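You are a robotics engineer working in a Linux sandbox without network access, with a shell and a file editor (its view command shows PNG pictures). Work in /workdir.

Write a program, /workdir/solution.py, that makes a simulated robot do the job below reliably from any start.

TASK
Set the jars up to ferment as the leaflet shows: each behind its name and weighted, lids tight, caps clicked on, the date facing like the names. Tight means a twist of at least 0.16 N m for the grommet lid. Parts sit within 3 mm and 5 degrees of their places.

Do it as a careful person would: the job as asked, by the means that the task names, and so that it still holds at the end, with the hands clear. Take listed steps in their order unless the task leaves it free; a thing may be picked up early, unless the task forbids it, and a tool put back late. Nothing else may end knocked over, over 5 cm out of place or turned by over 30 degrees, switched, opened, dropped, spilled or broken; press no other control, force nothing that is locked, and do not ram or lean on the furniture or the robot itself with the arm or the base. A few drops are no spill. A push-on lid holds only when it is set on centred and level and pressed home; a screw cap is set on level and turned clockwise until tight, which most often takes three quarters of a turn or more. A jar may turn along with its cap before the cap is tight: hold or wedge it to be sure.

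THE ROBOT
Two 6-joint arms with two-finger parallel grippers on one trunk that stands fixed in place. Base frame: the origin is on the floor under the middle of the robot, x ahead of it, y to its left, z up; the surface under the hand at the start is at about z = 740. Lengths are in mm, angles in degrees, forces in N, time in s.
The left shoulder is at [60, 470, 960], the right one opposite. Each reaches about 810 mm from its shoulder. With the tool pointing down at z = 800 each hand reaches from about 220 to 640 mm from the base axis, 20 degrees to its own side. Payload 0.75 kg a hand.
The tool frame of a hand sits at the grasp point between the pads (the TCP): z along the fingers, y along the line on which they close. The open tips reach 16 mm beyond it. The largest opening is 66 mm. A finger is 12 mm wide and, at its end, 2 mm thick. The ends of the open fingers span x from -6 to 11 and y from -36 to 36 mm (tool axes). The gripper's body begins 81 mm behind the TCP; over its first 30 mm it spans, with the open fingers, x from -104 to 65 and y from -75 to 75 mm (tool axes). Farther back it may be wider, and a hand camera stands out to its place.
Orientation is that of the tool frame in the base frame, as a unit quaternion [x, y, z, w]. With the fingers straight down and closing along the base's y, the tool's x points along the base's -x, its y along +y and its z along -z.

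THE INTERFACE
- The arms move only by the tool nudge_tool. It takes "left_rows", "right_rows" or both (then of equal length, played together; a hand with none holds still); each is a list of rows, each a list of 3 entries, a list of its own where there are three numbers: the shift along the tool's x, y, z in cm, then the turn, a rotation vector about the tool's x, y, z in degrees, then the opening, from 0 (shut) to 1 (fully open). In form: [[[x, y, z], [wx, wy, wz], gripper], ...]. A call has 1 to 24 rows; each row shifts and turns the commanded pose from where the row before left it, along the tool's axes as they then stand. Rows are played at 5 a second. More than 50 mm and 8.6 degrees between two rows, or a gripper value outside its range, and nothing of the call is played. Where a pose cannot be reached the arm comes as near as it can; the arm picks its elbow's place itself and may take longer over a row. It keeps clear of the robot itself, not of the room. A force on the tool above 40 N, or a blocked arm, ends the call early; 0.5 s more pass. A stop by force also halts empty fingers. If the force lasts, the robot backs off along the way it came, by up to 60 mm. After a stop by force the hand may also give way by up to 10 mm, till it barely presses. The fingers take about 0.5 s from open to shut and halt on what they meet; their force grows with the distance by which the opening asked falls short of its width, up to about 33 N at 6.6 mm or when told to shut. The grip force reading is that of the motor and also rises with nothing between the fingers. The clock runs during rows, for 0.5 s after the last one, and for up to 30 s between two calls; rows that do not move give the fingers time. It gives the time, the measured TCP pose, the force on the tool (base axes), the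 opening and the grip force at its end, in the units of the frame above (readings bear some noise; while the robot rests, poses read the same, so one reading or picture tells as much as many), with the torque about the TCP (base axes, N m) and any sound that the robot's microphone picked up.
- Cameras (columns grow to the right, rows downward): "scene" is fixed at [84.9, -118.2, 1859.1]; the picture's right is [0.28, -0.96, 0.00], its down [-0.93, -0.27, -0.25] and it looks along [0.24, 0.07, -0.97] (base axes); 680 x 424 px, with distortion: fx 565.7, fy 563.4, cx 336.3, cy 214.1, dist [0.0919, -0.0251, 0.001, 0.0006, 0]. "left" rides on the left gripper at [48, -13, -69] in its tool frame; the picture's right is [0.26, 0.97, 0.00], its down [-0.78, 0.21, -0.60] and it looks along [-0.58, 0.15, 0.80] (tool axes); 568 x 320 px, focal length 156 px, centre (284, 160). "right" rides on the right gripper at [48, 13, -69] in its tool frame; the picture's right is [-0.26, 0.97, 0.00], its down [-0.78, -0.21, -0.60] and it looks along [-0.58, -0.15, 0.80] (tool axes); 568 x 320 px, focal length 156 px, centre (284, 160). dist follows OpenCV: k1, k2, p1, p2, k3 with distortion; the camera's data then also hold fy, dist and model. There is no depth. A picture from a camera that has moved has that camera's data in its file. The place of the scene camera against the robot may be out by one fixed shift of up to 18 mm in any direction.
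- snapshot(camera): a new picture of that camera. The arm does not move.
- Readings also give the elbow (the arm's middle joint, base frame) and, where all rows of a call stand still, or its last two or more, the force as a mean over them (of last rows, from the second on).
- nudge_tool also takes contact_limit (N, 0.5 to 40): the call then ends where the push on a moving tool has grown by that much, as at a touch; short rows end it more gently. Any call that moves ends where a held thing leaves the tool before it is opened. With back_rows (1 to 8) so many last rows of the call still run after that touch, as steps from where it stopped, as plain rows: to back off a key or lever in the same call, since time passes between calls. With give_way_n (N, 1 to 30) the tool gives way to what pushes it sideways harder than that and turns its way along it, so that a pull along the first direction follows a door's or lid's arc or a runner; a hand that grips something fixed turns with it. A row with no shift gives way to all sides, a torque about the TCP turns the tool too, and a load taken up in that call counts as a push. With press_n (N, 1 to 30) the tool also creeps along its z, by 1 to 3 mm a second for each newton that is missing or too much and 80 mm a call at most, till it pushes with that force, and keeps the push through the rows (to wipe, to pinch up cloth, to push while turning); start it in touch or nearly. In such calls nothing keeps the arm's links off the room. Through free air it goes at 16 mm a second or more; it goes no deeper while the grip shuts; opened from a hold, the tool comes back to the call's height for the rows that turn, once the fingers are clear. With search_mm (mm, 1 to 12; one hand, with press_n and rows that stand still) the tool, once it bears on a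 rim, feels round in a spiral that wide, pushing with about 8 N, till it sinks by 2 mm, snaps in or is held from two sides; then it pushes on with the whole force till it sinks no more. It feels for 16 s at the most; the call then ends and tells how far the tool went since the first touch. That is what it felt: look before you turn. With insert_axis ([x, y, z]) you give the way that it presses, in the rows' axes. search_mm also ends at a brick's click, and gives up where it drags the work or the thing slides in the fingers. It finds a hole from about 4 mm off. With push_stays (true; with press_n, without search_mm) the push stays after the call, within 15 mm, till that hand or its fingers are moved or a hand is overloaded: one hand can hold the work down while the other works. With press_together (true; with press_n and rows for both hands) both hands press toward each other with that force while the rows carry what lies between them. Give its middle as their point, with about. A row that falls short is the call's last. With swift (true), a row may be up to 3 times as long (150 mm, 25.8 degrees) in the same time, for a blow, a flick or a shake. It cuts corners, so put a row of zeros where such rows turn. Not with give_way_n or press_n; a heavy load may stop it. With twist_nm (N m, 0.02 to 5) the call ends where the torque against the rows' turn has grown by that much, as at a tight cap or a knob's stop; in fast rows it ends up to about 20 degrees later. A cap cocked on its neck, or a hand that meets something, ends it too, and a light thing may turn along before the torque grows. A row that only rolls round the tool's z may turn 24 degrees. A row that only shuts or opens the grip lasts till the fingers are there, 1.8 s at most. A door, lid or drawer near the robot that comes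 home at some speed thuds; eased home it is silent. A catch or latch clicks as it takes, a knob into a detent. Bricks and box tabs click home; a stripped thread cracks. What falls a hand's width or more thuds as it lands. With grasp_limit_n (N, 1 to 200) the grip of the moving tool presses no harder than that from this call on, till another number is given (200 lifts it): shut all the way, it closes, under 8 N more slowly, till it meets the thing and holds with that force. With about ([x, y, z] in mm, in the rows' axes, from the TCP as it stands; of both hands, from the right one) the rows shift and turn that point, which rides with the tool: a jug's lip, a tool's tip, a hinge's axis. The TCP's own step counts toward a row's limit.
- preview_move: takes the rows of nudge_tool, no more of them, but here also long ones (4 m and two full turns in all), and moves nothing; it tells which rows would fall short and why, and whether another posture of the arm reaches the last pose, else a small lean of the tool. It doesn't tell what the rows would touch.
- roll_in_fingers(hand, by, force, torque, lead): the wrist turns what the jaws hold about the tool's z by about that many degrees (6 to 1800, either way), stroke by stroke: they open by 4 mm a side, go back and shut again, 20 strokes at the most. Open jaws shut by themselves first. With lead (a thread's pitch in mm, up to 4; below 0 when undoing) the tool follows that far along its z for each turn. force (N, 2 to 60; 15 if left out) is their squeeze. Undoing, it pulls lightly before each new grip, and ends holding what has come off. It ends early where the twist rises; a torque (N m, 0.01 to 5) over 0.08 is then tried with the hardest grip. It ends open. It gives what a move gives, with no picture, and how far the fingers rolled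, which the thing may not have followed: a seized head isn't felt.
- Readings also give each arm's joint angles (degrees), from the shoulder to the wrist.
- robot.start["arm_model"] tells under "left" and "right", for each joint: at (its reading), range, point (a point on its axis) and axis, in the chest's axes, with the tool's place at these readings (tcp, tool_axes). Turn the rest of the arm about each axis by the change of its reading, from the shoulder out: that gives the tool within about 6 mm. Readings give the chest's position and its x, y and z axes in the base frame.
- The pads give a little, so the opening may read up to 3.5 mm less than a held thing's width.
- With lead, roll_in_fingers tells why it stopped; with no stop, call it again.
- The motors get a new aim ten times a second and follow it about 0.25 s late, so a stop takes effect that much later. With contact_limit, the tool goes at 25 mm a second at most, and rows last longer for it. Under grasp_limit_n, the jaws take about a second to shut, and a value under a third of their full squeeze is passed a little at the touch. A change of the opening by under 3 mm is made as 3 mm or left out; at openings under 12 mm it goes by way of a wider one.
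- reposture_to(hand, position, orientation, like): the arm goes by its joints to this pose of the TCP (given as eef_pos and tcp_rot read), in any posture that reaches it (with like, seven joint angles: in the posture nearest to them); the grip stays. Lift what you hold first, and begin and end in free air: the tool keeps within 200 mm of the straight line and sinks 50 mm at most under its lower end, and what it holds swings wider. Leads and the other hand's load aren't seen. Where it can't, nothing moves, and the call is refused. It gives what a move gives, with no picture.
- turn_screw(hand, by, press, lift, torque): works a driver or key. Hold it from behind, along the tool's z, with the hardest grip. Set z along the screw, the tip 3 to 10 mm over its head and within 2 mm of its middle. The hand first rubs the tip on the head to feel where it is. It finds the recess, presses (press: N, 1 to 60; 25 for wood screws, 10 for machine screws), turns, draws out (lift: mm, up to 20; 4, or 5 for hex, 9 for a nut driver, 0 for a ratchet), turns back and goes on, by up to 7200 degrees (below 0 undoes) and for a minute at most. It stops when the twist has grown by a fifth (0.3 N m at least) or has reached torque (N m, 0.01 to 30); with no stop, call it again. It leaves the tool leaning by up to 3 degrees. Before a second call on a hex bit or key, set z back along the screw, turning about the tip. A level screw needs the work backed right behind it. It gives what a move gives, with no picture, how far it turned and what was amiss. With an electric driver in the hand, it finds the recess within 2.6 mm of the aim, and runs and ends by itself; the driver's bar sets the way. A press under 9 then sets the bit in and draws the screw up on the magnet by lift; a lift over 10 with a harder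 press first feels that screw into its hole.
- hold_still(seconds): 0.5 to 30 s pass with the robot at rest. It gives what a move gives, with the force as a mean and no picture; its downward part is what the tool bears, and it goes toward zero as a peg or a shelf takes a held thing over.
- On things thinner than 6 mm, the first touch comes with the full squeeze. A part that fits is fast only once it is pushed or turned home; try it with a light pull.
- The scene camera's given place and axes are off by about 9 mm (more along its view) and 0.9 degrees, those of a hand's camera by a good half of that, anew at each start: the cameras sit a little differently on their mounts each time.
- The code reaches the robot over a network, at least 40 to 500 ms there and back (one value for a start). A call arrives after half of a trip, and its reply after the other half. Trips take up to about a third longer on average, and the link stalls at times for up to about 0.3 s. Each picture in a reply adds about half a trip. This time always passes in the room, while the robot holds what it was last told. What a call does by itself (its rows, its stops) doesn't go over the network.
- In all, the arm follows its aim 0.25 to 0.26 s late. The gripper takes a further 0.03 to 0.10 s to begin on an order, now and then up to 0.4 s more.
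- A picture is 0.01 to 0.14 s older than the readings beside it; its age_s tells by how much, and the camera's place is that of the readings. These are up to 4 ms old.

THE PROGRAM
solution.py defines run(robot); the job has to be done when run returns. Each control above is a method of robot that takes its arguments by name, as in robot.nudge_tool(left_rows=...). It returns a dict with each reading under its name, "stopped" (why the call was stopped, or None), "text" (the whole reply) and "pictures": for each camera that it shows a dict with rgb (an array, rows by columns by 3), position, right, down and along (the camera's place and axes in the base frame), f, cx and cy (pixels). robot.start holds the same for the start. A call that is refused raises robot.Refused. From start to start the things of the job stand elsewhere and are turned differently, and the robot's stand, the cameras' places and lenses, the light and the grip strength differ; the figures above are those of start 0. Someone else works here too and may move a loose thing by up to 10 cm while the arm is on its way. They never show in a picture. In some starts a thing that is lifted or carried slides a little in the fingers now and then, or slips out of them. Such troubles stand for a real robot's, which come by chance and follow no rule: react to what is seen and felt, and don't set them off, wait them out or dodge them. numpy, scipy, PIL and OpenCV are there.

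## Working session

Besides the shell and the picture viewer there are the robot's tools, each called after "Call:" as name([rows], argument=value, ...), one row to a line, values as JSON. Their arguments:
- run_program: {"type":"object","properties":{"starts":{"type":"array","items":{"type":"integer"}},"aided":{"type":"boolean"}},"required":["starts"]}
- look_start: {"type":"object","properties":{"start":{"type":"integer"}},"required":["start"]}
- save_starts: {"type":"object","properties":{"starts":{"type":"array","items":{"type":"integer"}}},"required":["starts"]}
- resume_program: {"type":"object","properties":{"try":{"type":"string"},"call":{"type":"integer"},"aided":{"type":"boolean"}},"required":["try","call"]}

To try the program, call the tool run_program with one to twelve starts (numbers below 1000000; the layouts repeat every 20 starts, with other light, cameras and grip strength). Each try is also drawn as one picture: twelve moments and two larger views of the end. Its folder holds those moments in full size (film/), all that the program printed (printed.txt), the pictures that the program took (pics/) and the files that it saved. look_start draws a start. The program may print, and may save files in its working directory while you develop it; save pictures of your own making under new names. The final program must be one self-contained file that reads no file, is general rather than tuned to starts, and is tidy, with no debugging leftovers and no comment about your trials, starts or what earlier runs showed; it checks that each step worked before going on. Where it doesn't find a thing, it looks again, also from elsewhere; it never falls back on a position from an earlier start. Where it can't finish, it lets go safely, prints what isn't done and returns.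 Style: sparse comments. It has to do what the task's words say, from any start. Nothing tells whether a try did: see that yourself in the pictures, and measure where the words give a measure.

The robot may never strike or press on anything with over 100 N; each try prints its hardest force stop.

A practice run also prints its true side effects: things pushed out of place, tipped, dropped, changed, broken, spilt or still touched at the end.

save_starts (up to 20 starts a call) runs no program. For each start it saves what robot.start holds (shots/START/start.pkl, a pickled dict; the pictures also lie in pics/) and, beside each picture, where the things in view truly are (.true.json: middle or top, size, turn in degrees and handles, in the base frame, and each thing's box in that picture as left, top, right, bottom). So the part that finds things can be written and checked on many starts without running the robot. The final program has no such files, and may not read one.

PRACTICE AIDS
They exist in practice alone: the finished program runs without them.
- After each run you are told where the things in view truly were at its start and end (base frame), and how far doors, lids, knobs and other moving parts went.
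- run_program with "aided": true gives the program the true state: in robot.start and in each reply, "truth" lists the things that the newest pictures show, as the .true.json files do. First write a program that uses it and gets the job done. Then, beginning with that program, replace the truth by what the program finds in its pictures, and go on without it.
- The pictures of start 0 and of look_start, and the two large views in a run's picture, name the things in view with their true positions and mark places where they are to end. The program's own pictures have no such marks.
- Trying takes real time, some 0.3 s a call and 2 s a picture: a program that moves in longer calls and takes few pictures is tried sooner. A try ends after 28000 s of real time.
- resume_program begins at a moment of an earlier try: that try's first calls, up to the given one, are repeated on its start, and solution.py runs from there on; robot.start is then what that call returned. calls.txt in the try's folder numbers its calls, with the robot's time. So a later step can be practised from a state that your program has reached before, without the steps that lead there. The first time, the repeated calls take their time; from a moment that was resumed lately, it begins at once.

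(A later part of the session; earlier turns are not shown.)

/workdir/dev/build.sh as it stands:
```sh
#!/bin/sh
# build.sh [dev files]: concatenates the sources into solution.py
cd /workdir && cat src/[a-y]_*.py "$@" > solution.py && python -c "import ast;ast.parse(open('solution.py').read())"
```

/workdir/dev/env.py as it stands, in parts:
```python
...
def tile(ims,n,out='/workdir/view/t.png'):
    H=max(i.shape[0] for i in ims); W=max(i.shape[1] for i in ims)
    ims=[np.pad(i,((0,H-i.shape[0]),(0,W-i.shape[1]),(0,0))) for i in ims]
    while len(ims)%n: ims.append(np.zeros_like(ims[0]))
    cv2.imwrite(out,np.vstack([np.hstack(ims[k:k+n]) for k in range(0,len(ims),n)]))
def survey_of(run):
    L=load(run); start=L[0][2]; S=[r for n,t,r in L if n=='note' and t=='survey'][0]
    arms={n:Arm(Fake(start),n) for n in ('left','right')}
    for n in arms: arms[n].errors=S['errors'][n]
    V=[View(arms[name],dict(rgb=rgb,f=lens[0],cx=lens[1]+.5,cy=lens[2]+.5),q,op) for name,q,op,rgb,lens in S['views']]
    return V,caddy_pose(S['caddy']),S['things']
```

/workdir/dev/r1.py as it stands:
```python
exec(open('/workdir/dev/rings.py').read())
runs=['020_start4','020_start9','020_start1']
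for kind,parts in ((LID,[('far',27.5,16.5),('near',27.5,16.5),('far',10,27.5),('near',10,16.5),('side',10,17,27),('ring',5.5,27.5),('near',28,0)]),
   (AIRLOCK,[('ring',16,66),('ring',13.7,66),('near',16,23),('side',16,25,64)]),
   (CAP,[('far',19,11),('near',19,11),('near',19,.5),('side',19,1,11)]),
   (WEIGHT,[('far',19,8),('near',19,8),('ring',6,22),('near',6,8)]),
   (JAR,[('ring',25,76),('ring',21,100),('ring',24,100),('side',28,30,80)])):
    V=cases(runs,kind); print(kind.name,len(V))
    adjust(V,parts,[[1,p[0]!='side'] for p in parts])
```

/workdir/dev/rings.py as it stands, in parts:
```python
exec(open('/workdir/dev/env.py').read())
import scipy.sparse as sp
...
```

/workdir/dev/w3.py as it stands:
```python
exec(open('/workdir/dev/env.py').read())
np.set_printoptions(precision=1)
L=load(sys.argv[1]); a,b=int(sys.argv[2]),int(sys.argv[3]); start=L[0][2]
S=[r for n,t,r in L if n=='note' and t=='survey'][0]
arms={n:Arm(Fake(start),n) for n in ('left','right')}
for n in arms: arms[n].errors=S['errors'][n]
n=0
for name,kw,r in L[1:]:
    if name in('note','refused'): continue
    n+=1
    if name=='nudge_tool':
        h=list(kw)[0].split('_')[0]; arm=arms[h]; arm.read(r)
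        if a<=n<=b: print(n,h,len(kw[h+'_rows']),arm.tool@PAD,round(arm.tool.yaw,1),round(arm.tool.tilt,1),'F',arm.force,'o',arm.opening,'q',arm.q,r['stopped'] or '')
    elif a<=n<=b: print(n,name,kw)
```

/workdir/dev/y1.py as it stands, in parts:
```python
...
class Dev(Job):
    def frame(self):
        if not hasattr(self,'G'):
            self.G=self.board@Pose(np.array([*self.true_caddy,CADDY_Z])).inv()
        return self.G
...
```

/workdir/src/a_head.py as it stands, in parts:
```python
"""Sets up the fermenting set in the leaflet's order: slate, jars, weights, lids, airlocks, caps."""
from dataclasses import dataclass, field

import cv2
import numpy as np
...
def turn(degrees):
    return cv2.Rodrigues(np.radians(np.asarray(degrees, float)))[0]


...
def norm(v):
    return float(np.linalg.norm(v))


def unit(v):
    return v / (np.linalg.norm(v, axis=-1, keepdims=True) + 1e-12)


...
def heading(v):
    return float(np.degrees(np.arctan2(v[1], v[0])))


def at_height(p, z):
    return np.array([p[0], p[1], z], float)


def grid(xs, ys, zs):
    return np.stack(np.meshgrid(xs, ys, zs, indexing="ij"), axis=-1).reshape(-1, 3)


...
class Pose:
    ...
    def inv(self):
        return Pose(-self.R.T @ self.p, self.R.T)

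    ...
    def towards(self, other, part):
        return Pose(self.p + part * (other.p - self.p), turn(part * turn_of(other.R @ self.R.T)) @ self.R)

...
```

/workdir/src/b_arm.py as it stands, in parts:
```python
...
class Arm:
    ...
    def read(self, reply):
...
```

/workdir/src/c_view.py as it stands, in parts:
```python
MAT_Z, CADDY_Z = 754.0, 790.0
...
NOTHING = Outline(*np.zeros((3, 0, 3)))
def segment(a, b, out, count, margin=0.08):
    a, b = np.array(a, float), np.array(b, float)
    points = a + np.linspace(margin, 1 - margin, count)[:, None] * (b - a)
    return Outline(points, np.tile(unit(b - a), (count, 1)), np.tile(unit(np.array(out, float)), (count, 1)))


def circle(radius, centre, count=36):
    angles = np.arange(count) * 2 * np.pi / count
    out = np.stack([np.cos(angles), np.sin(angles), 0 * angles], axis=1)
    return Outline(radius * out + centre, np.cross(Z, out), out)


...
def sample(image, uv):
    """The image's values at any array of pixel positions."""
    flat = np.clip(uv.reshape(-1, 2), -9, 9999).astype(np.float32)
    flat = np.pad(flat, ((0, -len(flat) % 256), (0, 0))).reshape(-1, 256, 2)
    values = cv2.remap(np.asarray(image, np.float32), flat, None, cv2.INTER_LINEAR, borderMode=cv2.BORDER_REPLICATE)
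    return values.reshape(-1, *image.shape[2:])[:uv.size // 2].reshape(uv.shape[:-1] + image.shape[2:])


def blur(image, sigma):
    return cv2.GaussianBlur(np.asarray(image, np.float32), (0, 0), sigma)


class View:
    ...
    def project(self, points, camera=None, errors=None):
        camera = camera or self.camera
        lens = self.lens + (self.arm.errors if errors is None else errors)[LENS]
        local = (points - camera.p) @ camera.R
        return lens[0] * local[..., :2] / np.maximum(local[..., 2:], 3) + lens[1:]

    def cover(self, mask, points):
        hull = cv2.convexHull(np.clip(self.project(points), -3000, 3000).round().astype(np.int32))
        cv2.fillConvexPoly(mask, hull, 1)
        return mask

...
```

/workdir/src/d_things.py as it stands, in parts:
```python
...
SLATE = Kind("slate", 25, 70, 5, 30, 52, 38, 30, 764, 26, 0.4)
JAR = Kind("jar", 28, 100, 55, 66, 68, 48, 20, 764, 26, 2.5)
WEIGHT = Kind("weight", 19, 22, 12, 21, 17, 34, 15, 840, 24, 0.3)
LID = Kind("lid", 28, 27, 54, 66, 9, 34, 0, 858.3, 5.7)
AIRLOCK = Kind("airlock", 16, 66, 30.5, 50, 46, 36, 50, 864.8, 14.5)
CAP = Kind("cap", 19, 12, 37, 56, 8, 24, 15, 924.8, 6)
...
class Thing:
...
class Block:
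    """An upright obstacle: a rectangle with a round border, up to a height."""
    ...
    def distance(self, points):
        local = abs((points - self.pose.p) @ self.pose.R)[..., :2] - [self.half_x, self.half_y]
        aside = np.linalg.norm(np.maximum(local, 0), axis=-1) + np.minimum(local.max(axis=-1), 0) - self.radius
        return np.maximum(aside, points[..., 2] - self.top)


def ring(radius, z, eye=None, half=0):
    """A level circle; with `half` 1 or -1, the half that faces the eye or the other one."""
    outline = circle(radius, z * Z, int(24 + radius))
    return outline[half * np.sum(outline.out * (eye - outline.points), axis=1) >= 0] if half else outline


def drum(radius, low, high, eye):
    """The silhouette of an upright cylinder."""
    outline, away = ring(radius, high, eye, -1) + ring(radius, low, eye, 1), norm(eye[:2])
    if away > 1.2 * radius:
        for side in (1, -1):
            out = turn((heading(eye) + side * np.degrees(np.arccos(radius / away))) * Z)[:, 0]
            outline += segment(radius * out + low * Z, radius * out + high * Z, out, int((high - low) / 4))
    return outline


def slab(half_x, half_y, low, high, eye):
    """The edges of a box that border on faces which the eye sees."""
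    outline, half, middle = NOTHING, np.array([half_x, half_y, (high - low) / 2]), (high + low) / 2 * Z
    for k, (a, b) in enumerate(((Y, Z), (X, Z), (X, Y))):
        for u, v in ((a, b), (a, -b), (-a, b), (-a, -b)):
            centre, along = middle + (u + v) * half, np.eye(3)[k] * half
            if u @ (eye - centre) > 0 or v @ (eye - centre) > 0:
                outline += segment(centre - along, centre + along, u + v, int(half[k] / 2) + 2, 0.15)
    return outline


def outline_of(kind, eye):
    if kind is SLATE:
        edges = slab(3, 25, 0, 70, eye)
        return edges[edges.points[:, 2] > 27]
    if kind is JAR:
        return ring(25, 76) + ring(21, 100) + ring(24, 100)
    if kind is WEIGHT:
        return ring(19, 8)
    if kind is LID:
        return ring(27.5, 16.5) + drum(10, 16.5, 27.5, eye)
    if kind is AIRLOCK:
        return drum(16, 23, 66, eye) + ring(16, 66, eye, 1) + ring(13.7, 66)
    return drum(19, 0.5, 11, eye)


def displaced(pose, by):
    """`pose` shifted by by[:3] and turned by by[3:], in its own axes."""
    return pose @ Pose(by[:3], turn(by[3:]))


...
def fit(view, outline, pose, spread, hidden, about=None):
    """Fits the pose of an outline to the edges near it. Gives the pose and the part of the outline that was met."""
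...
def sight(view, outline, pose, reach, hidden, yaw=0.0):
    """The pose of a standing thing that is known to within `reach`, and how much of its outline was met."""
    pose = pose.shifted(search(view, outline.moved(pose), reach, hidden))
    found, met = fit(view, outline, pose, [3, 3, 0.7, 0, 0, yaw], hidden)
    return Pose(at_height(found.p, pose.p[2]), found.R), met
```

View /workdir/view/t.png

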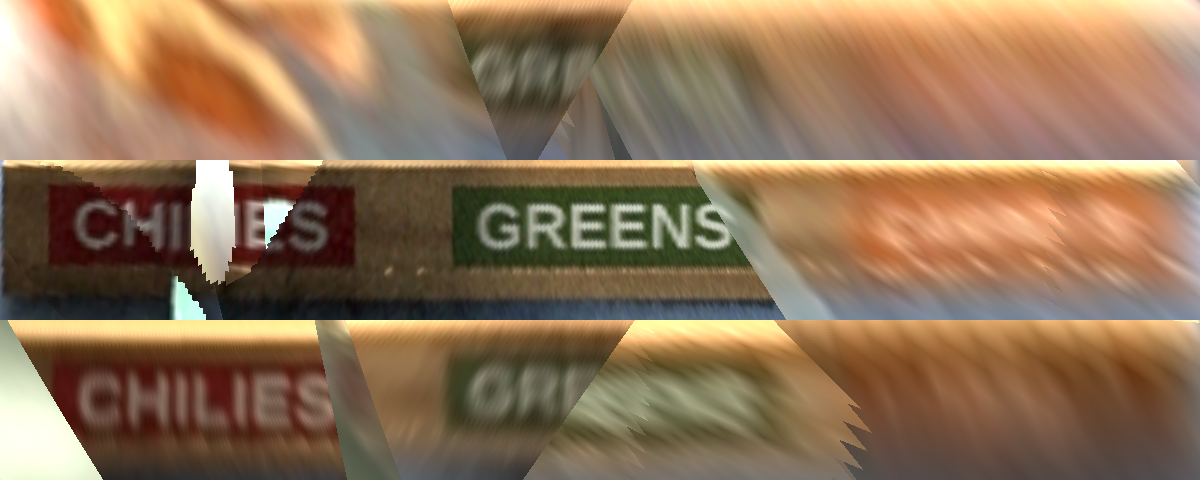

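```bash
cd /workdir
python - <<'EOF'
p='/workdir/src/d_things.py'; s=open(p).read()
a=s.index('def ring(radius'); b=s.index('def slab(')
s=s[:a]+'''def ring(radius, z, eye=None, half=0):
    """A level circle; with `half` 1 or -1, the half that faces the eye or the other one."""
    outline = circle(radius, z * Z, int(24 + radius))
    return outline[half * np.sum(outline.out * (eye - outline.points), axis=1) >= 0] if half else outline


def wall(radius, low, high, eye):
    """The sides of an upright cylinder's silhouette."""
    outline, away = NOTHING, norm(eye[:2])
    for side in (1, -1) if away > 1.2 * radius else ():
        out = turn((heading(eye) + side * np.degrees(np.arccos(radius / away))) * Z)[:, 0]
        outline += segment(radius * out + low * Z, radius * out + high * Z, out, int((high - low) / 4))
    return outline


'''+s[b:]
a=s.index('    if kind is JAR:\n        return ring'); b=s.index('def displaced(')
s=s[:a]+'''    if kind is JAR:
        return ring(25.25, 76.2) + ring(21.45, 100.35) + ring(24.55, 100.35) + wall(28, 40, 80, eye)
    if kind is WEIGHT:
        return ring(18.75, 9) + ring(6.8, 9.3, eye, 1)
    if kind is LID:
        grommet = ring(10.35, 26.55, eye, -1) + ring(10.3, 15.8, eye, 1) + wall(10.4, 17, 26, eye) + ring(5.3, 26.55)
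        return ring(27.9, 15, eye, -1) + ring(28.05, 0.6, eye, 1) + grommet
    if kind is AIRLOCK:
        return ring(15.8, 66.4) + ring(13.35, 66.4) + ring(15.8, 22.7, eye, 1) + wall(15.75, 25, 64, eye)
    return ring(18.6, 12.1, eye, -1) + ring(17.95, 12.6, eye, 1) + ring(18.5, 1.6, eye, 1)


'''+s[b:]
open(p,'w').write(s)
EOF
cat > src/da_find.py <<'EOF'


CELL = 2.0
PLAN_X, PLAN_Y = np.arange(-170, 271, CELL), np.arange(-480, 481, CELL)


def zone(image, inner, outer):
    """The mean of an image over a ring round each of its cells."""
    steps = CELL * np.arange(-int(outer / CELL) - 1, int(outer / CELL) + 2)
    away = np.hypot(*np.meshgrid(steps, steps))
    weights = np.clip((outer - away) / CELL + 0.5, 0, 1) * np.clip((away - inner) / CELL + 0.5, 0, 1)
    return cv2.filter2D(image, -1, weights / weights.sum())


def roundness(image, radius):
    """How much of a circle round each cell lies on edges that run along it."""
    slopes = np.stack(np.gradient(blur(image, 0.7), axis=(0, 1)), axis=-1)
    score = np.zeros(image.shape[:2], np.float32)
    for out in circle(1, 0, 24).out:
        across, along = (np.linalg.norm(slopes @ d[:2], axis=-1) for d in (out, np.cross(Z, out)))
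        fitting = ((across - along) / (across + along + 0.08)).astype(np.float32)
        shift = np.array([[1, 0, -out[1] * radius / CELL], [0, 1, -out[0] * radius / CELL]])
        score += cv2.warpAffine(fitting, shift, score.shape[::-1]) / 24
    return score


class Plan:
    """The table from above, put together from several views. Colours are logarithms, over the mat's."""

    def __init__(self, views, frame):
        self.views, self.frame, self.colours = [], frame, []
        for view in views:
            colours = self.colours_at(view, self.points(MAT_Z)[::4, ::4]).reshape(-1, 3)
            blue = colours[colours[:, 2] > colours[:, 0] + 0.2]
            if len(blue) > 100:
                self.views.append(view)
                self.colours.append(np.median(blue, axis=0))

    def points(self, z):
        return (self.frame @ grid(PLAN_X, PLAN_Y, [z - CADDY_Z])).reshape(len(PLAN_X), len(PLAN_Y), 3)

    @staticmethod
    def colours_at(view, points, steepness=0.55):
        uv, rays = view.project(points), unit(points - view.camera.p)
        seen = (sample(view.hidden, uv) == 0) & (-rays[..., 2] > steepness) & (rays @ view.camera.R[:, 2] > 0.2)
        return np.where(seen[..., None], sample(view.log, uv), np.nan)

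    def level(self, z, rank=0.5):
        """The colours that the views agree on at a height; the mat's where none of them sees."""
        points = self.points(z)
        stack = np.sort([self.colours_at(view, points) - mat for view, mat in zip(self.views, self.colours)], axis=0)
        place = rank * np.maximum(np.isfinite(stack).sum(axis=0, keepdims=True) - 1, 0)
        picks = [np.take_along_axis(stack, k(place).astype(int), axis=0)[0] for k in (np.floor, np.ceil)]
        return np.nan_to_num(np.mean(picks, axis=0))

    def likeness(self, kind):
        """How much each cell looks like the place of a thing of that kind; about 1 at a true one."""
        if kind is SLATE:
            dark = np.clip(-self.level(MAT_Z + 58, 0.8).max(axis=2), 0, 1)
            return cv2.blur(dark, (2, 20)) / 0.5
        image = self.level(MAT_Z + {JAR: 76, WEIGHT: 9, LID: 15, AIRLOCK: 70, CAP: 12}[kind])
        red, green, blue = image.transpose(2, 0, 1).copy()
        if kind is JAR:
            return roundness(image, 25.2) * np.clip(zone(np.maximum(red, green) - blue, 0, 22) / 0.7, 0, 1) / 0.5
        if kind is AIRLOCK:
            return (zone(red, 13.5, 15.7) - np.maximum(zone(red, 9, 11.5), zone(red, 18, 20.5))) / 0.15
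        if kind is LID:
            white = np.clip(np.minimum(red - 0.3, blue + 0.2) / 0.4, 0, 1)
            return zone(white, 16, 25) - np.maximum(zone(white, 0, 5), zone(white, 32, 38))
        paint = red - green - 0.6 if kind is CAP else 2.5 * np.minimum(green - (red + blue) / 2, green + 0.15)
        paint = np.clip(paint / 0.55, 0, 1)
        return zone(paint, 0, 16) - zone(paint, 22, 27)

    def check(self, kind, pose):
        """Fits the thing's edges in the best views. Gives its pose and how well they were met."""
        fits, middle = [], pose @ (0.7 * kind.height * Z)
        for view in sorted(self.views, key=lambda view: norm(view.camera.p - middle)):
            outline = outline_of(kind, pose.inv() @ view.camera.p)
            if np.isfinite(self.colours_at(view, pose @ outline.points)).mean() > 0.8 and len(fits) < 4:
                fits.append(sight(view, outline, pose, 4, view.hidden, 4.0 * (kind is SLATE)))
        fits = sorted(fits, key=lambda fit: -fit[1])[:2]
        if not fits:
            return pose, 0
        return fits[0][0].towards(fits[-1][0], 0.5), np.mean([met for _, met in fits])

    def find(self, kind, count, taken=()):
        """The poses of up to `count` things of a kind, clear of the blocks that are taken."""
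        points, score = self.points(MAT_Z + 4 * (kind is AIRLOCK)), self.likeness(kind)
        for block in taken:
            score[block.distance(points) < 0.6 * kind.radius] = 0
        found = []
        while score.max() > 0.3 and len(found) < count + 3:
            peak = np.unravel_index(score.argmax(), score.shape)
            pose, met = self.check(kind, Pose(points[peak], self.frame.R))
            found.append((min(score[peak], 1) * met, pose, score[peak], met))
            score[np.linalg.norm(points - points[peak], axis=2) < 1.8 * kind.radius] = 0
        self.found = sorted(found, key=lambda item: -item[0])
        return [item[1] for item in self.found[:count] if item[0] > 0.3]

    def hue(self, points, steepness=0.55):
        """Green over red at those points: low for chilies, middling for carrots, high for greens."""
        colours = np.array([self.colours_at(view, points, steepness) - mat for view, mat in zip(self.views, self.colours)])
        return np.nanmedian(colours[..., 1] - colours[..., 0])
EOF
cat > dev/f1.py <<'EOF'
exec(open('/workdir/dev/env.py').read().replace('[a-y]_*','[a-y]*_*'))
import time
for run in sys.argv[1:]:
    V,caddy,T=survey_of(run); t0=time.time()
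    plan=Plan(V,caddy); taken=[Block(caddy@Pose(8*X),52,150,0,CADDY_Z)]
    print(run,len(plan.views))
    for kind in (CAP,LID,JAR,WEIGHT,AIRLOCK,SLATE):
        P=plan.find(kind,1 if kind is SLATE else 3,taken); tr=[(p,l) for k,p,l in T if k==kind.name]
        s=''
        for sc,pose,like,met in plan.found:
            p,l=min(tr,key=lambda t:norm(t[0]-pose.p)); d=norm((p-pose.p)[:2])
            s+=f' [{like:.2f} {met:.2f} d{d:.1f}'+(f' {l} {plan.hue(pose@grid(range(-14,15,4),range(-14,15,4),[76])):.2f}' if l and d<9 else '')+']'
        print('  ',kind.name,len(P),s)
        taken+=[Thing(kind,p).block for p in P]
    print('   time',round(time.time()-t0,1))
EOF
sed -i 's/\[a-y\]_\*/[a-y]*_*/' dev/build.sh dev/env.py; ls src; python dev/f1.py 020_start1 020_start4 020_start9
```

```text
a_head.py
b_arm.py
c_view.py
d_things.py
da_find.py
e_plan.py
f_load.py
g_job.py
020_start1 20
   cap 3  [0.96 0.98 d0.9] [0.88 1.00 d1.3] [0.84 0.96 d1.1]
   lid 3  [0.95 0.94 d1.6] [0.97 0.80 d1.7] [0.96 0.79 d2.4]
   jar 2  [0.99 0.58 d1.2 chili -0.69] [0.78 0.51 d1.3 carrot -0.44] [0.45 0.60 d0.6 green -0.06] [0.43 0.36 d586.2] [0.40 0.28 d502.2] [0.32 0.15 d467.3]
   weight 3  [0.73 0.99 d0.3] [0.71 0.99 d0.9] [0.68 1.00 d1.4]
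   airlock 3  [0.89 0.85 d0.2] [0.84 0.86 d0.1] [0.89 0.77 d0.8] [1.14 0.39 d122.9] [0.62 0.13 d390.3] [0.61 0.00 d312.1]
   slate 0  [1.99 0.04 d371.1] [1.91 0.00 d414.5] [1.74 0.00 d335.3] [1.73 0.00 d296.5]
   time 3.0
020_start4 20
   cap 3  [0.95 0.98 d1.5] [0.93 0.97 d1.4] [0.96 0.93 d1.3] [0.30 0.48 d320.3]
   lid 3  [0.96 0.93 d1.0] [0.98 0.88 d1.3] [0.97 0.85 d0.7]
   jar 3  [1.02 0.73 d0.7 chili -0.66] [0.84 0.65 d1.0 carrot -0.47] [0.48 0.79 d0.2 green -0.06] [0.55 0.27 d520.2] [0.47 0.26 d573.2] [0.36 0.26 d418.4]
   weight 3  [0.68 1.00 d0.1] [0.67 1.00 d0.3] [0.67 1.00 d0.3]
   airlock 3  [1.09 0.88 d1.8] [0.80 0.84 d0.7] [0.97 0.33 d140.0] [0.66 0.25 d194.6] [0.67 0.19 d429.1] [0.69 0.15 d458.0]
   slate 0  [2.00 0.29 d298.8] [2.00 0.03 d644.4] [2.00 0.00 d400.8] [1.95 0.00 d360.0]
   time 2.8
020_start9 19
   cap 3  [0.93 1.00 d1.3] [0.90 0.97 d1.2] [0.94 0.91 d0.8]
   lid 3  [0.99 0.95 d1.2] [0.97 0.87 d1.7] [0.97 0.83 d0.8]
   jar 3  [1.07 0.77 d0.8 chili -0.67] [0.90 0.71 d0.9 carrot -0.48] [0.44 0.71 d1.2 green -0.06] [0.51 0.39 d588.7] [0.39 0.14 d586.2] [0.38 0.00 d682.5]
   weight 3  [0.72 1.00 d0.3] [0.73 0.97 d0.2] [0.71 1.00 d0.4]
   airlock 3  [1.25 0.73 d0.9] [0.87 0.75 d0.3] [0.78 0.80 d0.6] [0.97 0.29 d159.2] [0.77 0.31 d278.9] [1.06 0.24 d340.0]
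   slate 0  [2.00 0.03 d703.5] [2.00 0.00 d445.2] [1.80 0.00 d661.1] [1.80 0.00 d377.7]
   time 2.7
```

```bash
cd /workdir && cat > dev/f2.py <<'EOF'
exec(open('/workdir/dev/env.py').read())
V,caddy,T=survey_of(sys.argv[1]); plan=Plan(V,caddy); ims=[]
def show(a): return cv2.resize(np.clip(a[::-1,::-1]*200,0,255).astype(np.uint8),None,fx=1.6,fy=1.6)
for kind,z,rank in ((JAR,76,.5),(AIRLOCK,70,.5),(SLATE,58,.8)):
    ims.append(show(np.exp(plan.level(MAT_Z+z,rank))[...,::-1]*[.7,.55,.42])); ims.append(show(np.dstack([plan.likeness(kind)]*3)))
tile(ims,2)
EOF
python dev/f2.py 020_start4
```

```text
(no output)
```

View /workdir/view/t.png

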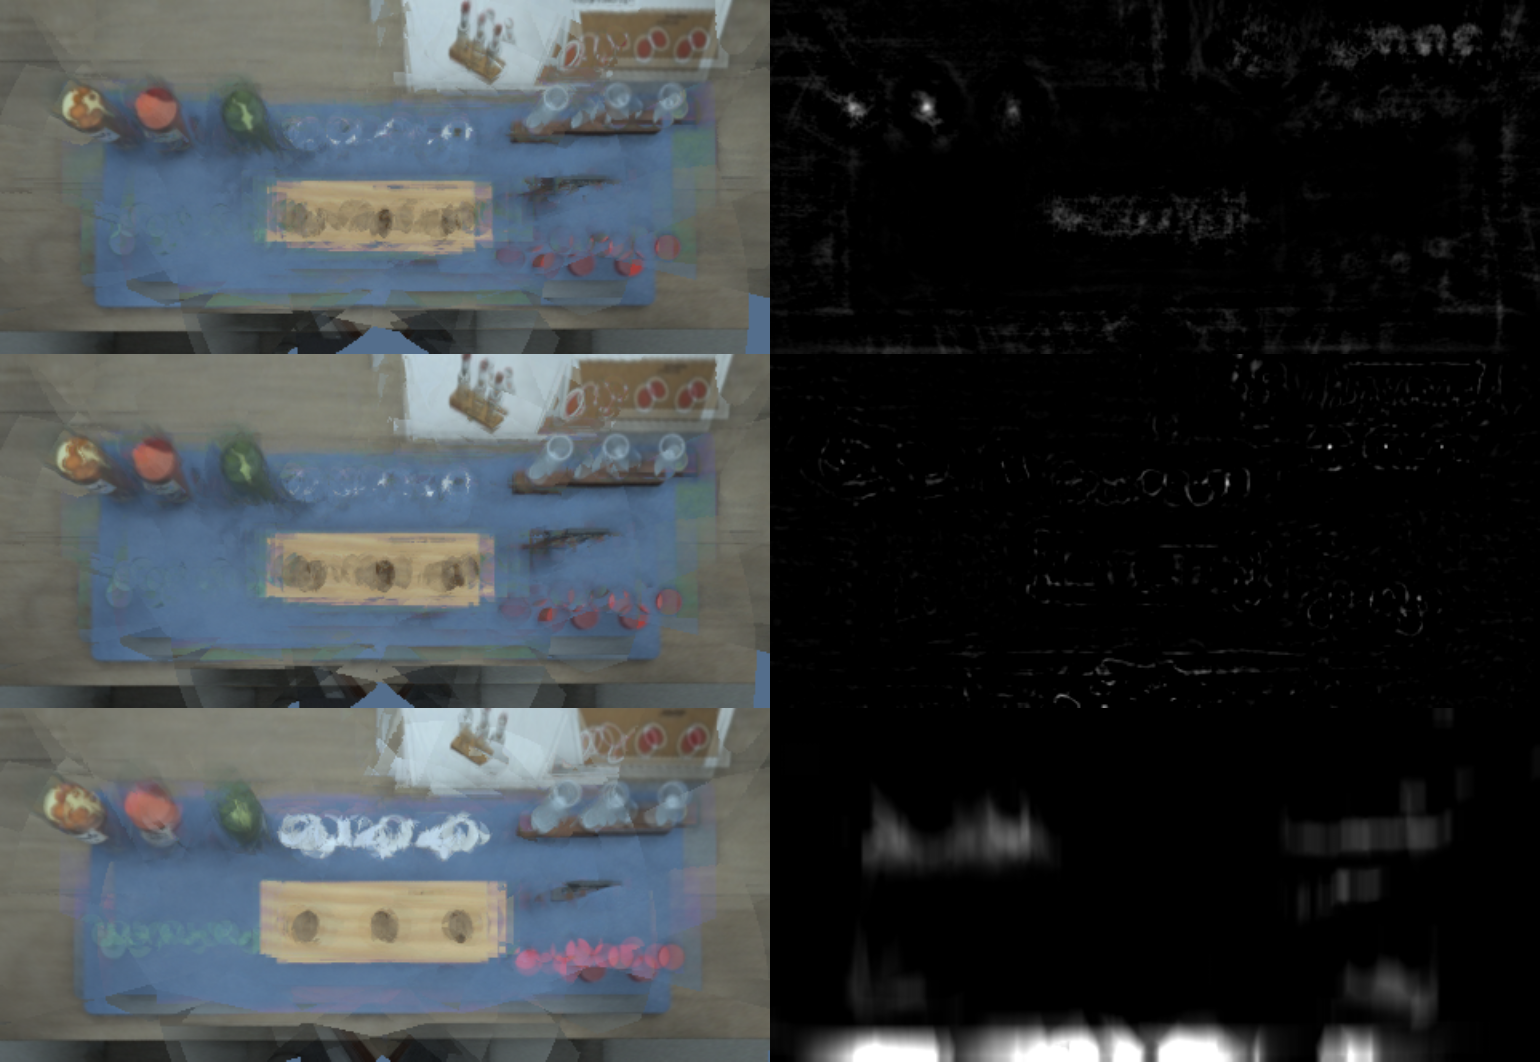

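```bash
cd /workdir && cat > src/da_find.py <<'EOF'


CELL = 2.0
PLAN_X, PLAN_Y = np.arange(-170, 271, CELL), np.arange(-480, 481, CELL)
AROUND = circle(1, 0, 24).out


def zone(image, inner, outer):
    """The mean of a plan over a ring round each of its cells."""
    steps = CELL * np.arange(-int(outer / CELL) - 1, int(outer / CELL) + 2)
    away = np.hypot(*np.meshgrid(steps, steps))
    weights = np.clip((outer - away) / CELL + 0.5, 0, 1) * np.clip((away - inner) / CELL + 0.5, 0, 1)
    return cv2.filter2D(image, -1, weights / weights.sum())


def beside(image, by):
    """The values of a plan at a distance from each of its cells."""
    shift = np.array([[1, 0, -by[1] / CELL], [0, 1, -by[0] / CELL]])
    return cv2.warpAffine(image, shift, image.shape[1::-1], borderMode=cv2.BORDER_REPLICATE)


def roundness(image, radius):
    """How much of a circle round each cell lies on edges that run along it."""
    image, parts = blur(image, 0.7), []
    for out in AROUND:
        across, along = (np.linalg.norm(beside(image, radius * out + step) - beside(image, radius * out - step), axis=2)
                         for step in (CELL * out, CELL * np.cross(Z, out)))
        parts.append((across - along) / (across + along + 0.12))
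    return np.mean(parts, axis=0)


def ridge(image, radius):
    """How much of a circle round each cell is brighter than both its sides."""
    parts = [beside(image, radius * out) - np.maximum(*(beside(image, (radius + k) * out) for k in (-4, 4)))
             for out in AROUND]
    return np.clip(np.divide(parts, 0.1), -0.3, 1).mean(axis=0)


class Plan:
    """The table from above, put together from several views. Colours are logarithms, over the mat's."""

    def __init__(self, views, frame):
        self.frame, self.mat_colours = frame, {}
        for view in views:
            colours = view.colours(self.points(MAT_Z)[::4, ::4]).reshape(-1, 3)
            blue = colours[colours[:, 2] > colours[:, 0] + 0.2]
            if len(blue) > 100:
                self.mat_colours[view] = np.median(blue, axis=0)

    def points(self, z):
        return (self.frame @ grid(PLAN_X, PLAN_Y, [z - CADDY_Z])).reshape(len(PLAN_X), len(PLAN_Y), 3)

    def colours(self, points, normal=Z, steepness=0.55):
        return np.array([view.colours(points, normal, steepness) - mat for view, mat in self.mat_colours.items()])

    def level(self, z, rank=0.5, unseen=0.0):
        """The colours that the views agree on at a height."""
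        stack = np.sort(self.colours(self.points(z)), axis=0)
        place = rank * np.maximum(np.isfinite(stack).sum(axis=0, keepdims=True) - 1, 0)
        picks = [np.take_along_axis(stack, k(place).astype(int), axis=0)[0] for k in (np.floor, np.ceil)]
        return np.nan_to_num(np.mean(picks, axis=0), nan=unseen)

    def mat(self):
        image = self.level(MAT_Z, unseen=9)
        blue = (np.ptp(image, axis=2) < 0.2) & (abs(image[..., 1]) < 0.5)
        cells = np.argwhere(cv2.morphologyEx(blue.astype(np.uint8), cv2.MORPH_OPEN, np.ones((7, 7))))
        low, high = np.percentile(cells, [0.2, 99.8], axis=0) * CELL + [PLAN_X[0], PLAN_Y[0]]
        return Block(self.frame @ Pose(at_height((low + high) / 2, 0)), *(high - low) / 2, 0, np.inf)

    def likeness(self, kind):
        """How much each cell looks like the place of a thing of that kind; about 1 at a true one."""
        if kind is SLATE:
            dark = np.clip(-self.level(MAT_Z + 60, 0.7).max(axis=2) / 0.4, 0, 1)
            return cv2.blur(dark, (21, 1))
        image = self.level(MAT_Z + {JAR: 76, WEIGHT: 9, LID: 15, AIRLOCK: 70, CAP: 12}[kind])
        red, green, blue = image.transpose(2, 0, 1).copy()
        if kind is JAR:
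            return roundness(image, 25.2) * np.clip(zone(np.maximum(red, green) - blue, 0, 22) / 0.45, 0, 1) / 0.55
        if kind is AIRLOCK:
            return ridge(red, 14.6) / 0.7
        if kind is LID:
            white = np.clip(np.minimum(red - 0.3, blue + 0.2) / 0.4, 0, 1)
            return zone(white, 16, 25) - np.maximum(zone(white, 0, 5), zone(white, 32, 38))
        paint = red - green - 0.5 if kind is CAP else 3 * np.minimum(green - (red + blue) / 2, green + 0.15)
        paint = np.clip(paint / 0.5, 0, 1)
        return zone(paint, 0, 16) - zone(paint, 22, 27)

    def check(self, kind, pose):
        """Fits the thing's edges in the best views. Gives its pose and how well they were met."""
        fits, middle = [], pose @ (0.7 * kind.height * Z)
        for view in sorted(self.mat_colours, key=lambda view: norm(view.camera.p - middle)):
            outline = outline_of(kind, pose.inv() @ view.camera.p)
            if len(fits) < 4 and np.isfinite(view.colours(pose @ outline.points)).mean() > 0.8:
                fits.append(sight(view, outline, pose, 10 if kind is SLATE else 4, view.hidden, 4.0 * (kind is SLATE)))
        pairs = [(a.towards(b, 0.5), (one + two) / 2) for (a, one), (b, two) in combinations(fits, 2)
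                 if norm(a.p - b.p) < 4]
        return max(pairs, key=lambda pair: pair[1], default=(pose, 0))

    def find(self, kind, count, area, taken):
        """The poses of up to `count` things of a kind in an area, clear of the blocks that are taken."""
        points = self.points(MAT_Z + 4 * (kind is AIRLOCK))
        score = self.likeness(kind) * (area.distance(points) < 5)
        for block in taken:
            score[block.distance(points) < 0.6 * kind.radius] = 0
        found = []
        while score.max() > 0.3 and len(found) < count + 5:
            peak = np.unravel_index(score.argmax(), score.shape)
            pose, met = self.check(kind, Pose(points[peak], self.frame.R))
            found.append((min(score[peak], 1) * met, pose, score[peak], met))
            score[np.linalg.norm(points - points[peak], axis=2) < 1.5 * kind.radius] = 0
        self.found = sorted(found, key=lambda item: -item[0])
        return [item[1] for item in self.found[:count] if item[0] > 0.3]

    def hue(self, points, normal=Z, steepness=0.55):
        """Green over red at those points: low for chilies, middling for carrots, high for greens."""
        colours = self.colours(points, normal, steepness)
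        return np.nanmedian(colours[..., 1] - colours[..., 0])
EOF
python - <<'EOF'
p='/workdir/src/c_view.py'; s=open(p).read()
s=s.replace('''    def cover(self, mask, points):''','''    def colours(self, points, normal=Z, steepness=0.55):
        """The logarithms of the colours at points of a surface; NaN where it isn't well in sight."""
        uv, rays = self.project(points), unit(points - self.camera.p)
        seen = (sample(self.hidden, uv) == 0) & (rays @ normal < -steepness) & (rays @ self.camera.R[:, 2] > 0.2)
        return np.where(seen[..., None], sample(self.log, uv), np.nan)

    def cover(self, mask, points):''')
open(p,'w').write(s)
p='/workdir/src/a_head.py'; s=open(p).read()
s=s.replace("from dataclasses import dataclass, field\n","from dataclasses import dataclass, field\nfrom itertools import combinations\n")
open(p,'w').write(s)
EOF
cat > dev/f1.py <<'EOF'
exec(open('/workdir/dev/env.py').read())
import time
for run in sys.argv[1:]:
    V,caddy,T=survey_of(run); t0=time.time()
    plan=Plan(V,caddy); taken=[Block(caddy@Pose(8*X),52,150,0,CADDY_Z)]; mat=plan.mat()
    print(run,len(plan.mat_colours),'mat',(caddy.inv()@mat.pose).p[:2],mat.half_x,mat.half_y)
    for kind in (CAP,LID,JAR,WEIGHT,AIRLOCK,SLATE):
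        P=plan.find(kind,1 if kind is SLATE else 3,mat,taken); tr=[(p,l) for k,p,l in T if k==kind.name]
        s=''
        for sc,pose,like,met in plan.found[:len(tr)+1]:
            p,l=min(tr,key=lambda t:norm(t[0]-pose.p)); d=norm((p-pose.p)[:2])
            s+=f' [{like:.2f} {met:.2f} d{d:.0f}'+(f' {l} {plan.hue(pose@grid(range(-14,15,4),range(-14,15,4),[76])):.2f}' if l and d<9 else '')+']'
        print('  ',kind.name,len(P),s)
        taken+=[Thing(kind,p).block for p in P]
    print('   time',round(time.time()-t0,1))
EOF
python dev/f1.py 020_start1 020_start4 020_start9
```

```text
020_start1 20 mat [50. -1.] 158.0 417.0
   cap 3  [0.97 0.99 d2] [0.98 0.98 d1] [0.96 0.96 d1]
   lid 3  [0.95 0.94 d2] [0.97 0.80 d2] [0.96 0.79 d2]
   jar 3  [0.99 0.58 d1 chili -0.69] [0.78 0.50 d1 carrot -0.44] [0.60 0.60 d1 green -0.06] [0.37 0.00 d521]
   weight 3  [0.94 0.99 d0] [0.90 0.99 d1] [0.86 1.00 d1] [0.38 0.37 d208]
   airlock 3  [1.25 0.86 d0] [1.04 0.85 d0] [0.88 0.77 d1] [0.82 0.39 d122]
   slate 1  [0.99 0.96 d1] [0.82 0.42 d497]
   time 3.4
020_start4 20 mat [49.  1.] 157.0 417.0
   cap 3  [0.98 0.98 d1] [0.99 0.97 d1] [0.99 0.95 d1]
   lid 3  [0.96 0.93 d1] [0.98 0.88 d1] [0.97 0.85 d1]
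   jar 3  [1.01 0.74 d1 chili -0.66] [0.81 0.65 d1 carrot -0.47] [0.66 0.79 d0 green -0.06] [0.45 0.20 d413]
   weight 3  [0.87 1.00 d0] [0.86 1.00 d0] [0.85 1.00 d0]
   airlock 3  [1.19 0.88 d2] [1.01 0.84 d1] [0.86 0.85 d1] [0.76 0.33 d140]
   slate 1  [0.99 0.86 d1] [0.99 0.45 d66]
   time 3.2
020_start9 19 mat [49. -1.] 157.0 417.0
   cap 3  [0.97 1.00 d1] [0.98 0.97 d1] [0.96 0.91 d1]
   lid 3  [0.99 0.95 d1] [0.97 0.87 d2] [0.97 0.83 d1]
   jar 3  [1.04 0.77 d1 chili -0.67] [0.87 0.71 d1 carrot -0.48] [0.64 0.71 d1 green -0.06] [0.35 0.35 d525]
   weight 3  [0.92 1.00 d0] [0.94 0.97 d0] [0.90 1.00 d0]
   airlock 3  [1.08 0.80 d1] [1.07 0.75 d0] [1.16 0.73 d1] [0.53 0.29 d159]
   slate 1  [0.91 0.90 d0] [0.96 0.47 d97]
   time 3.2
```

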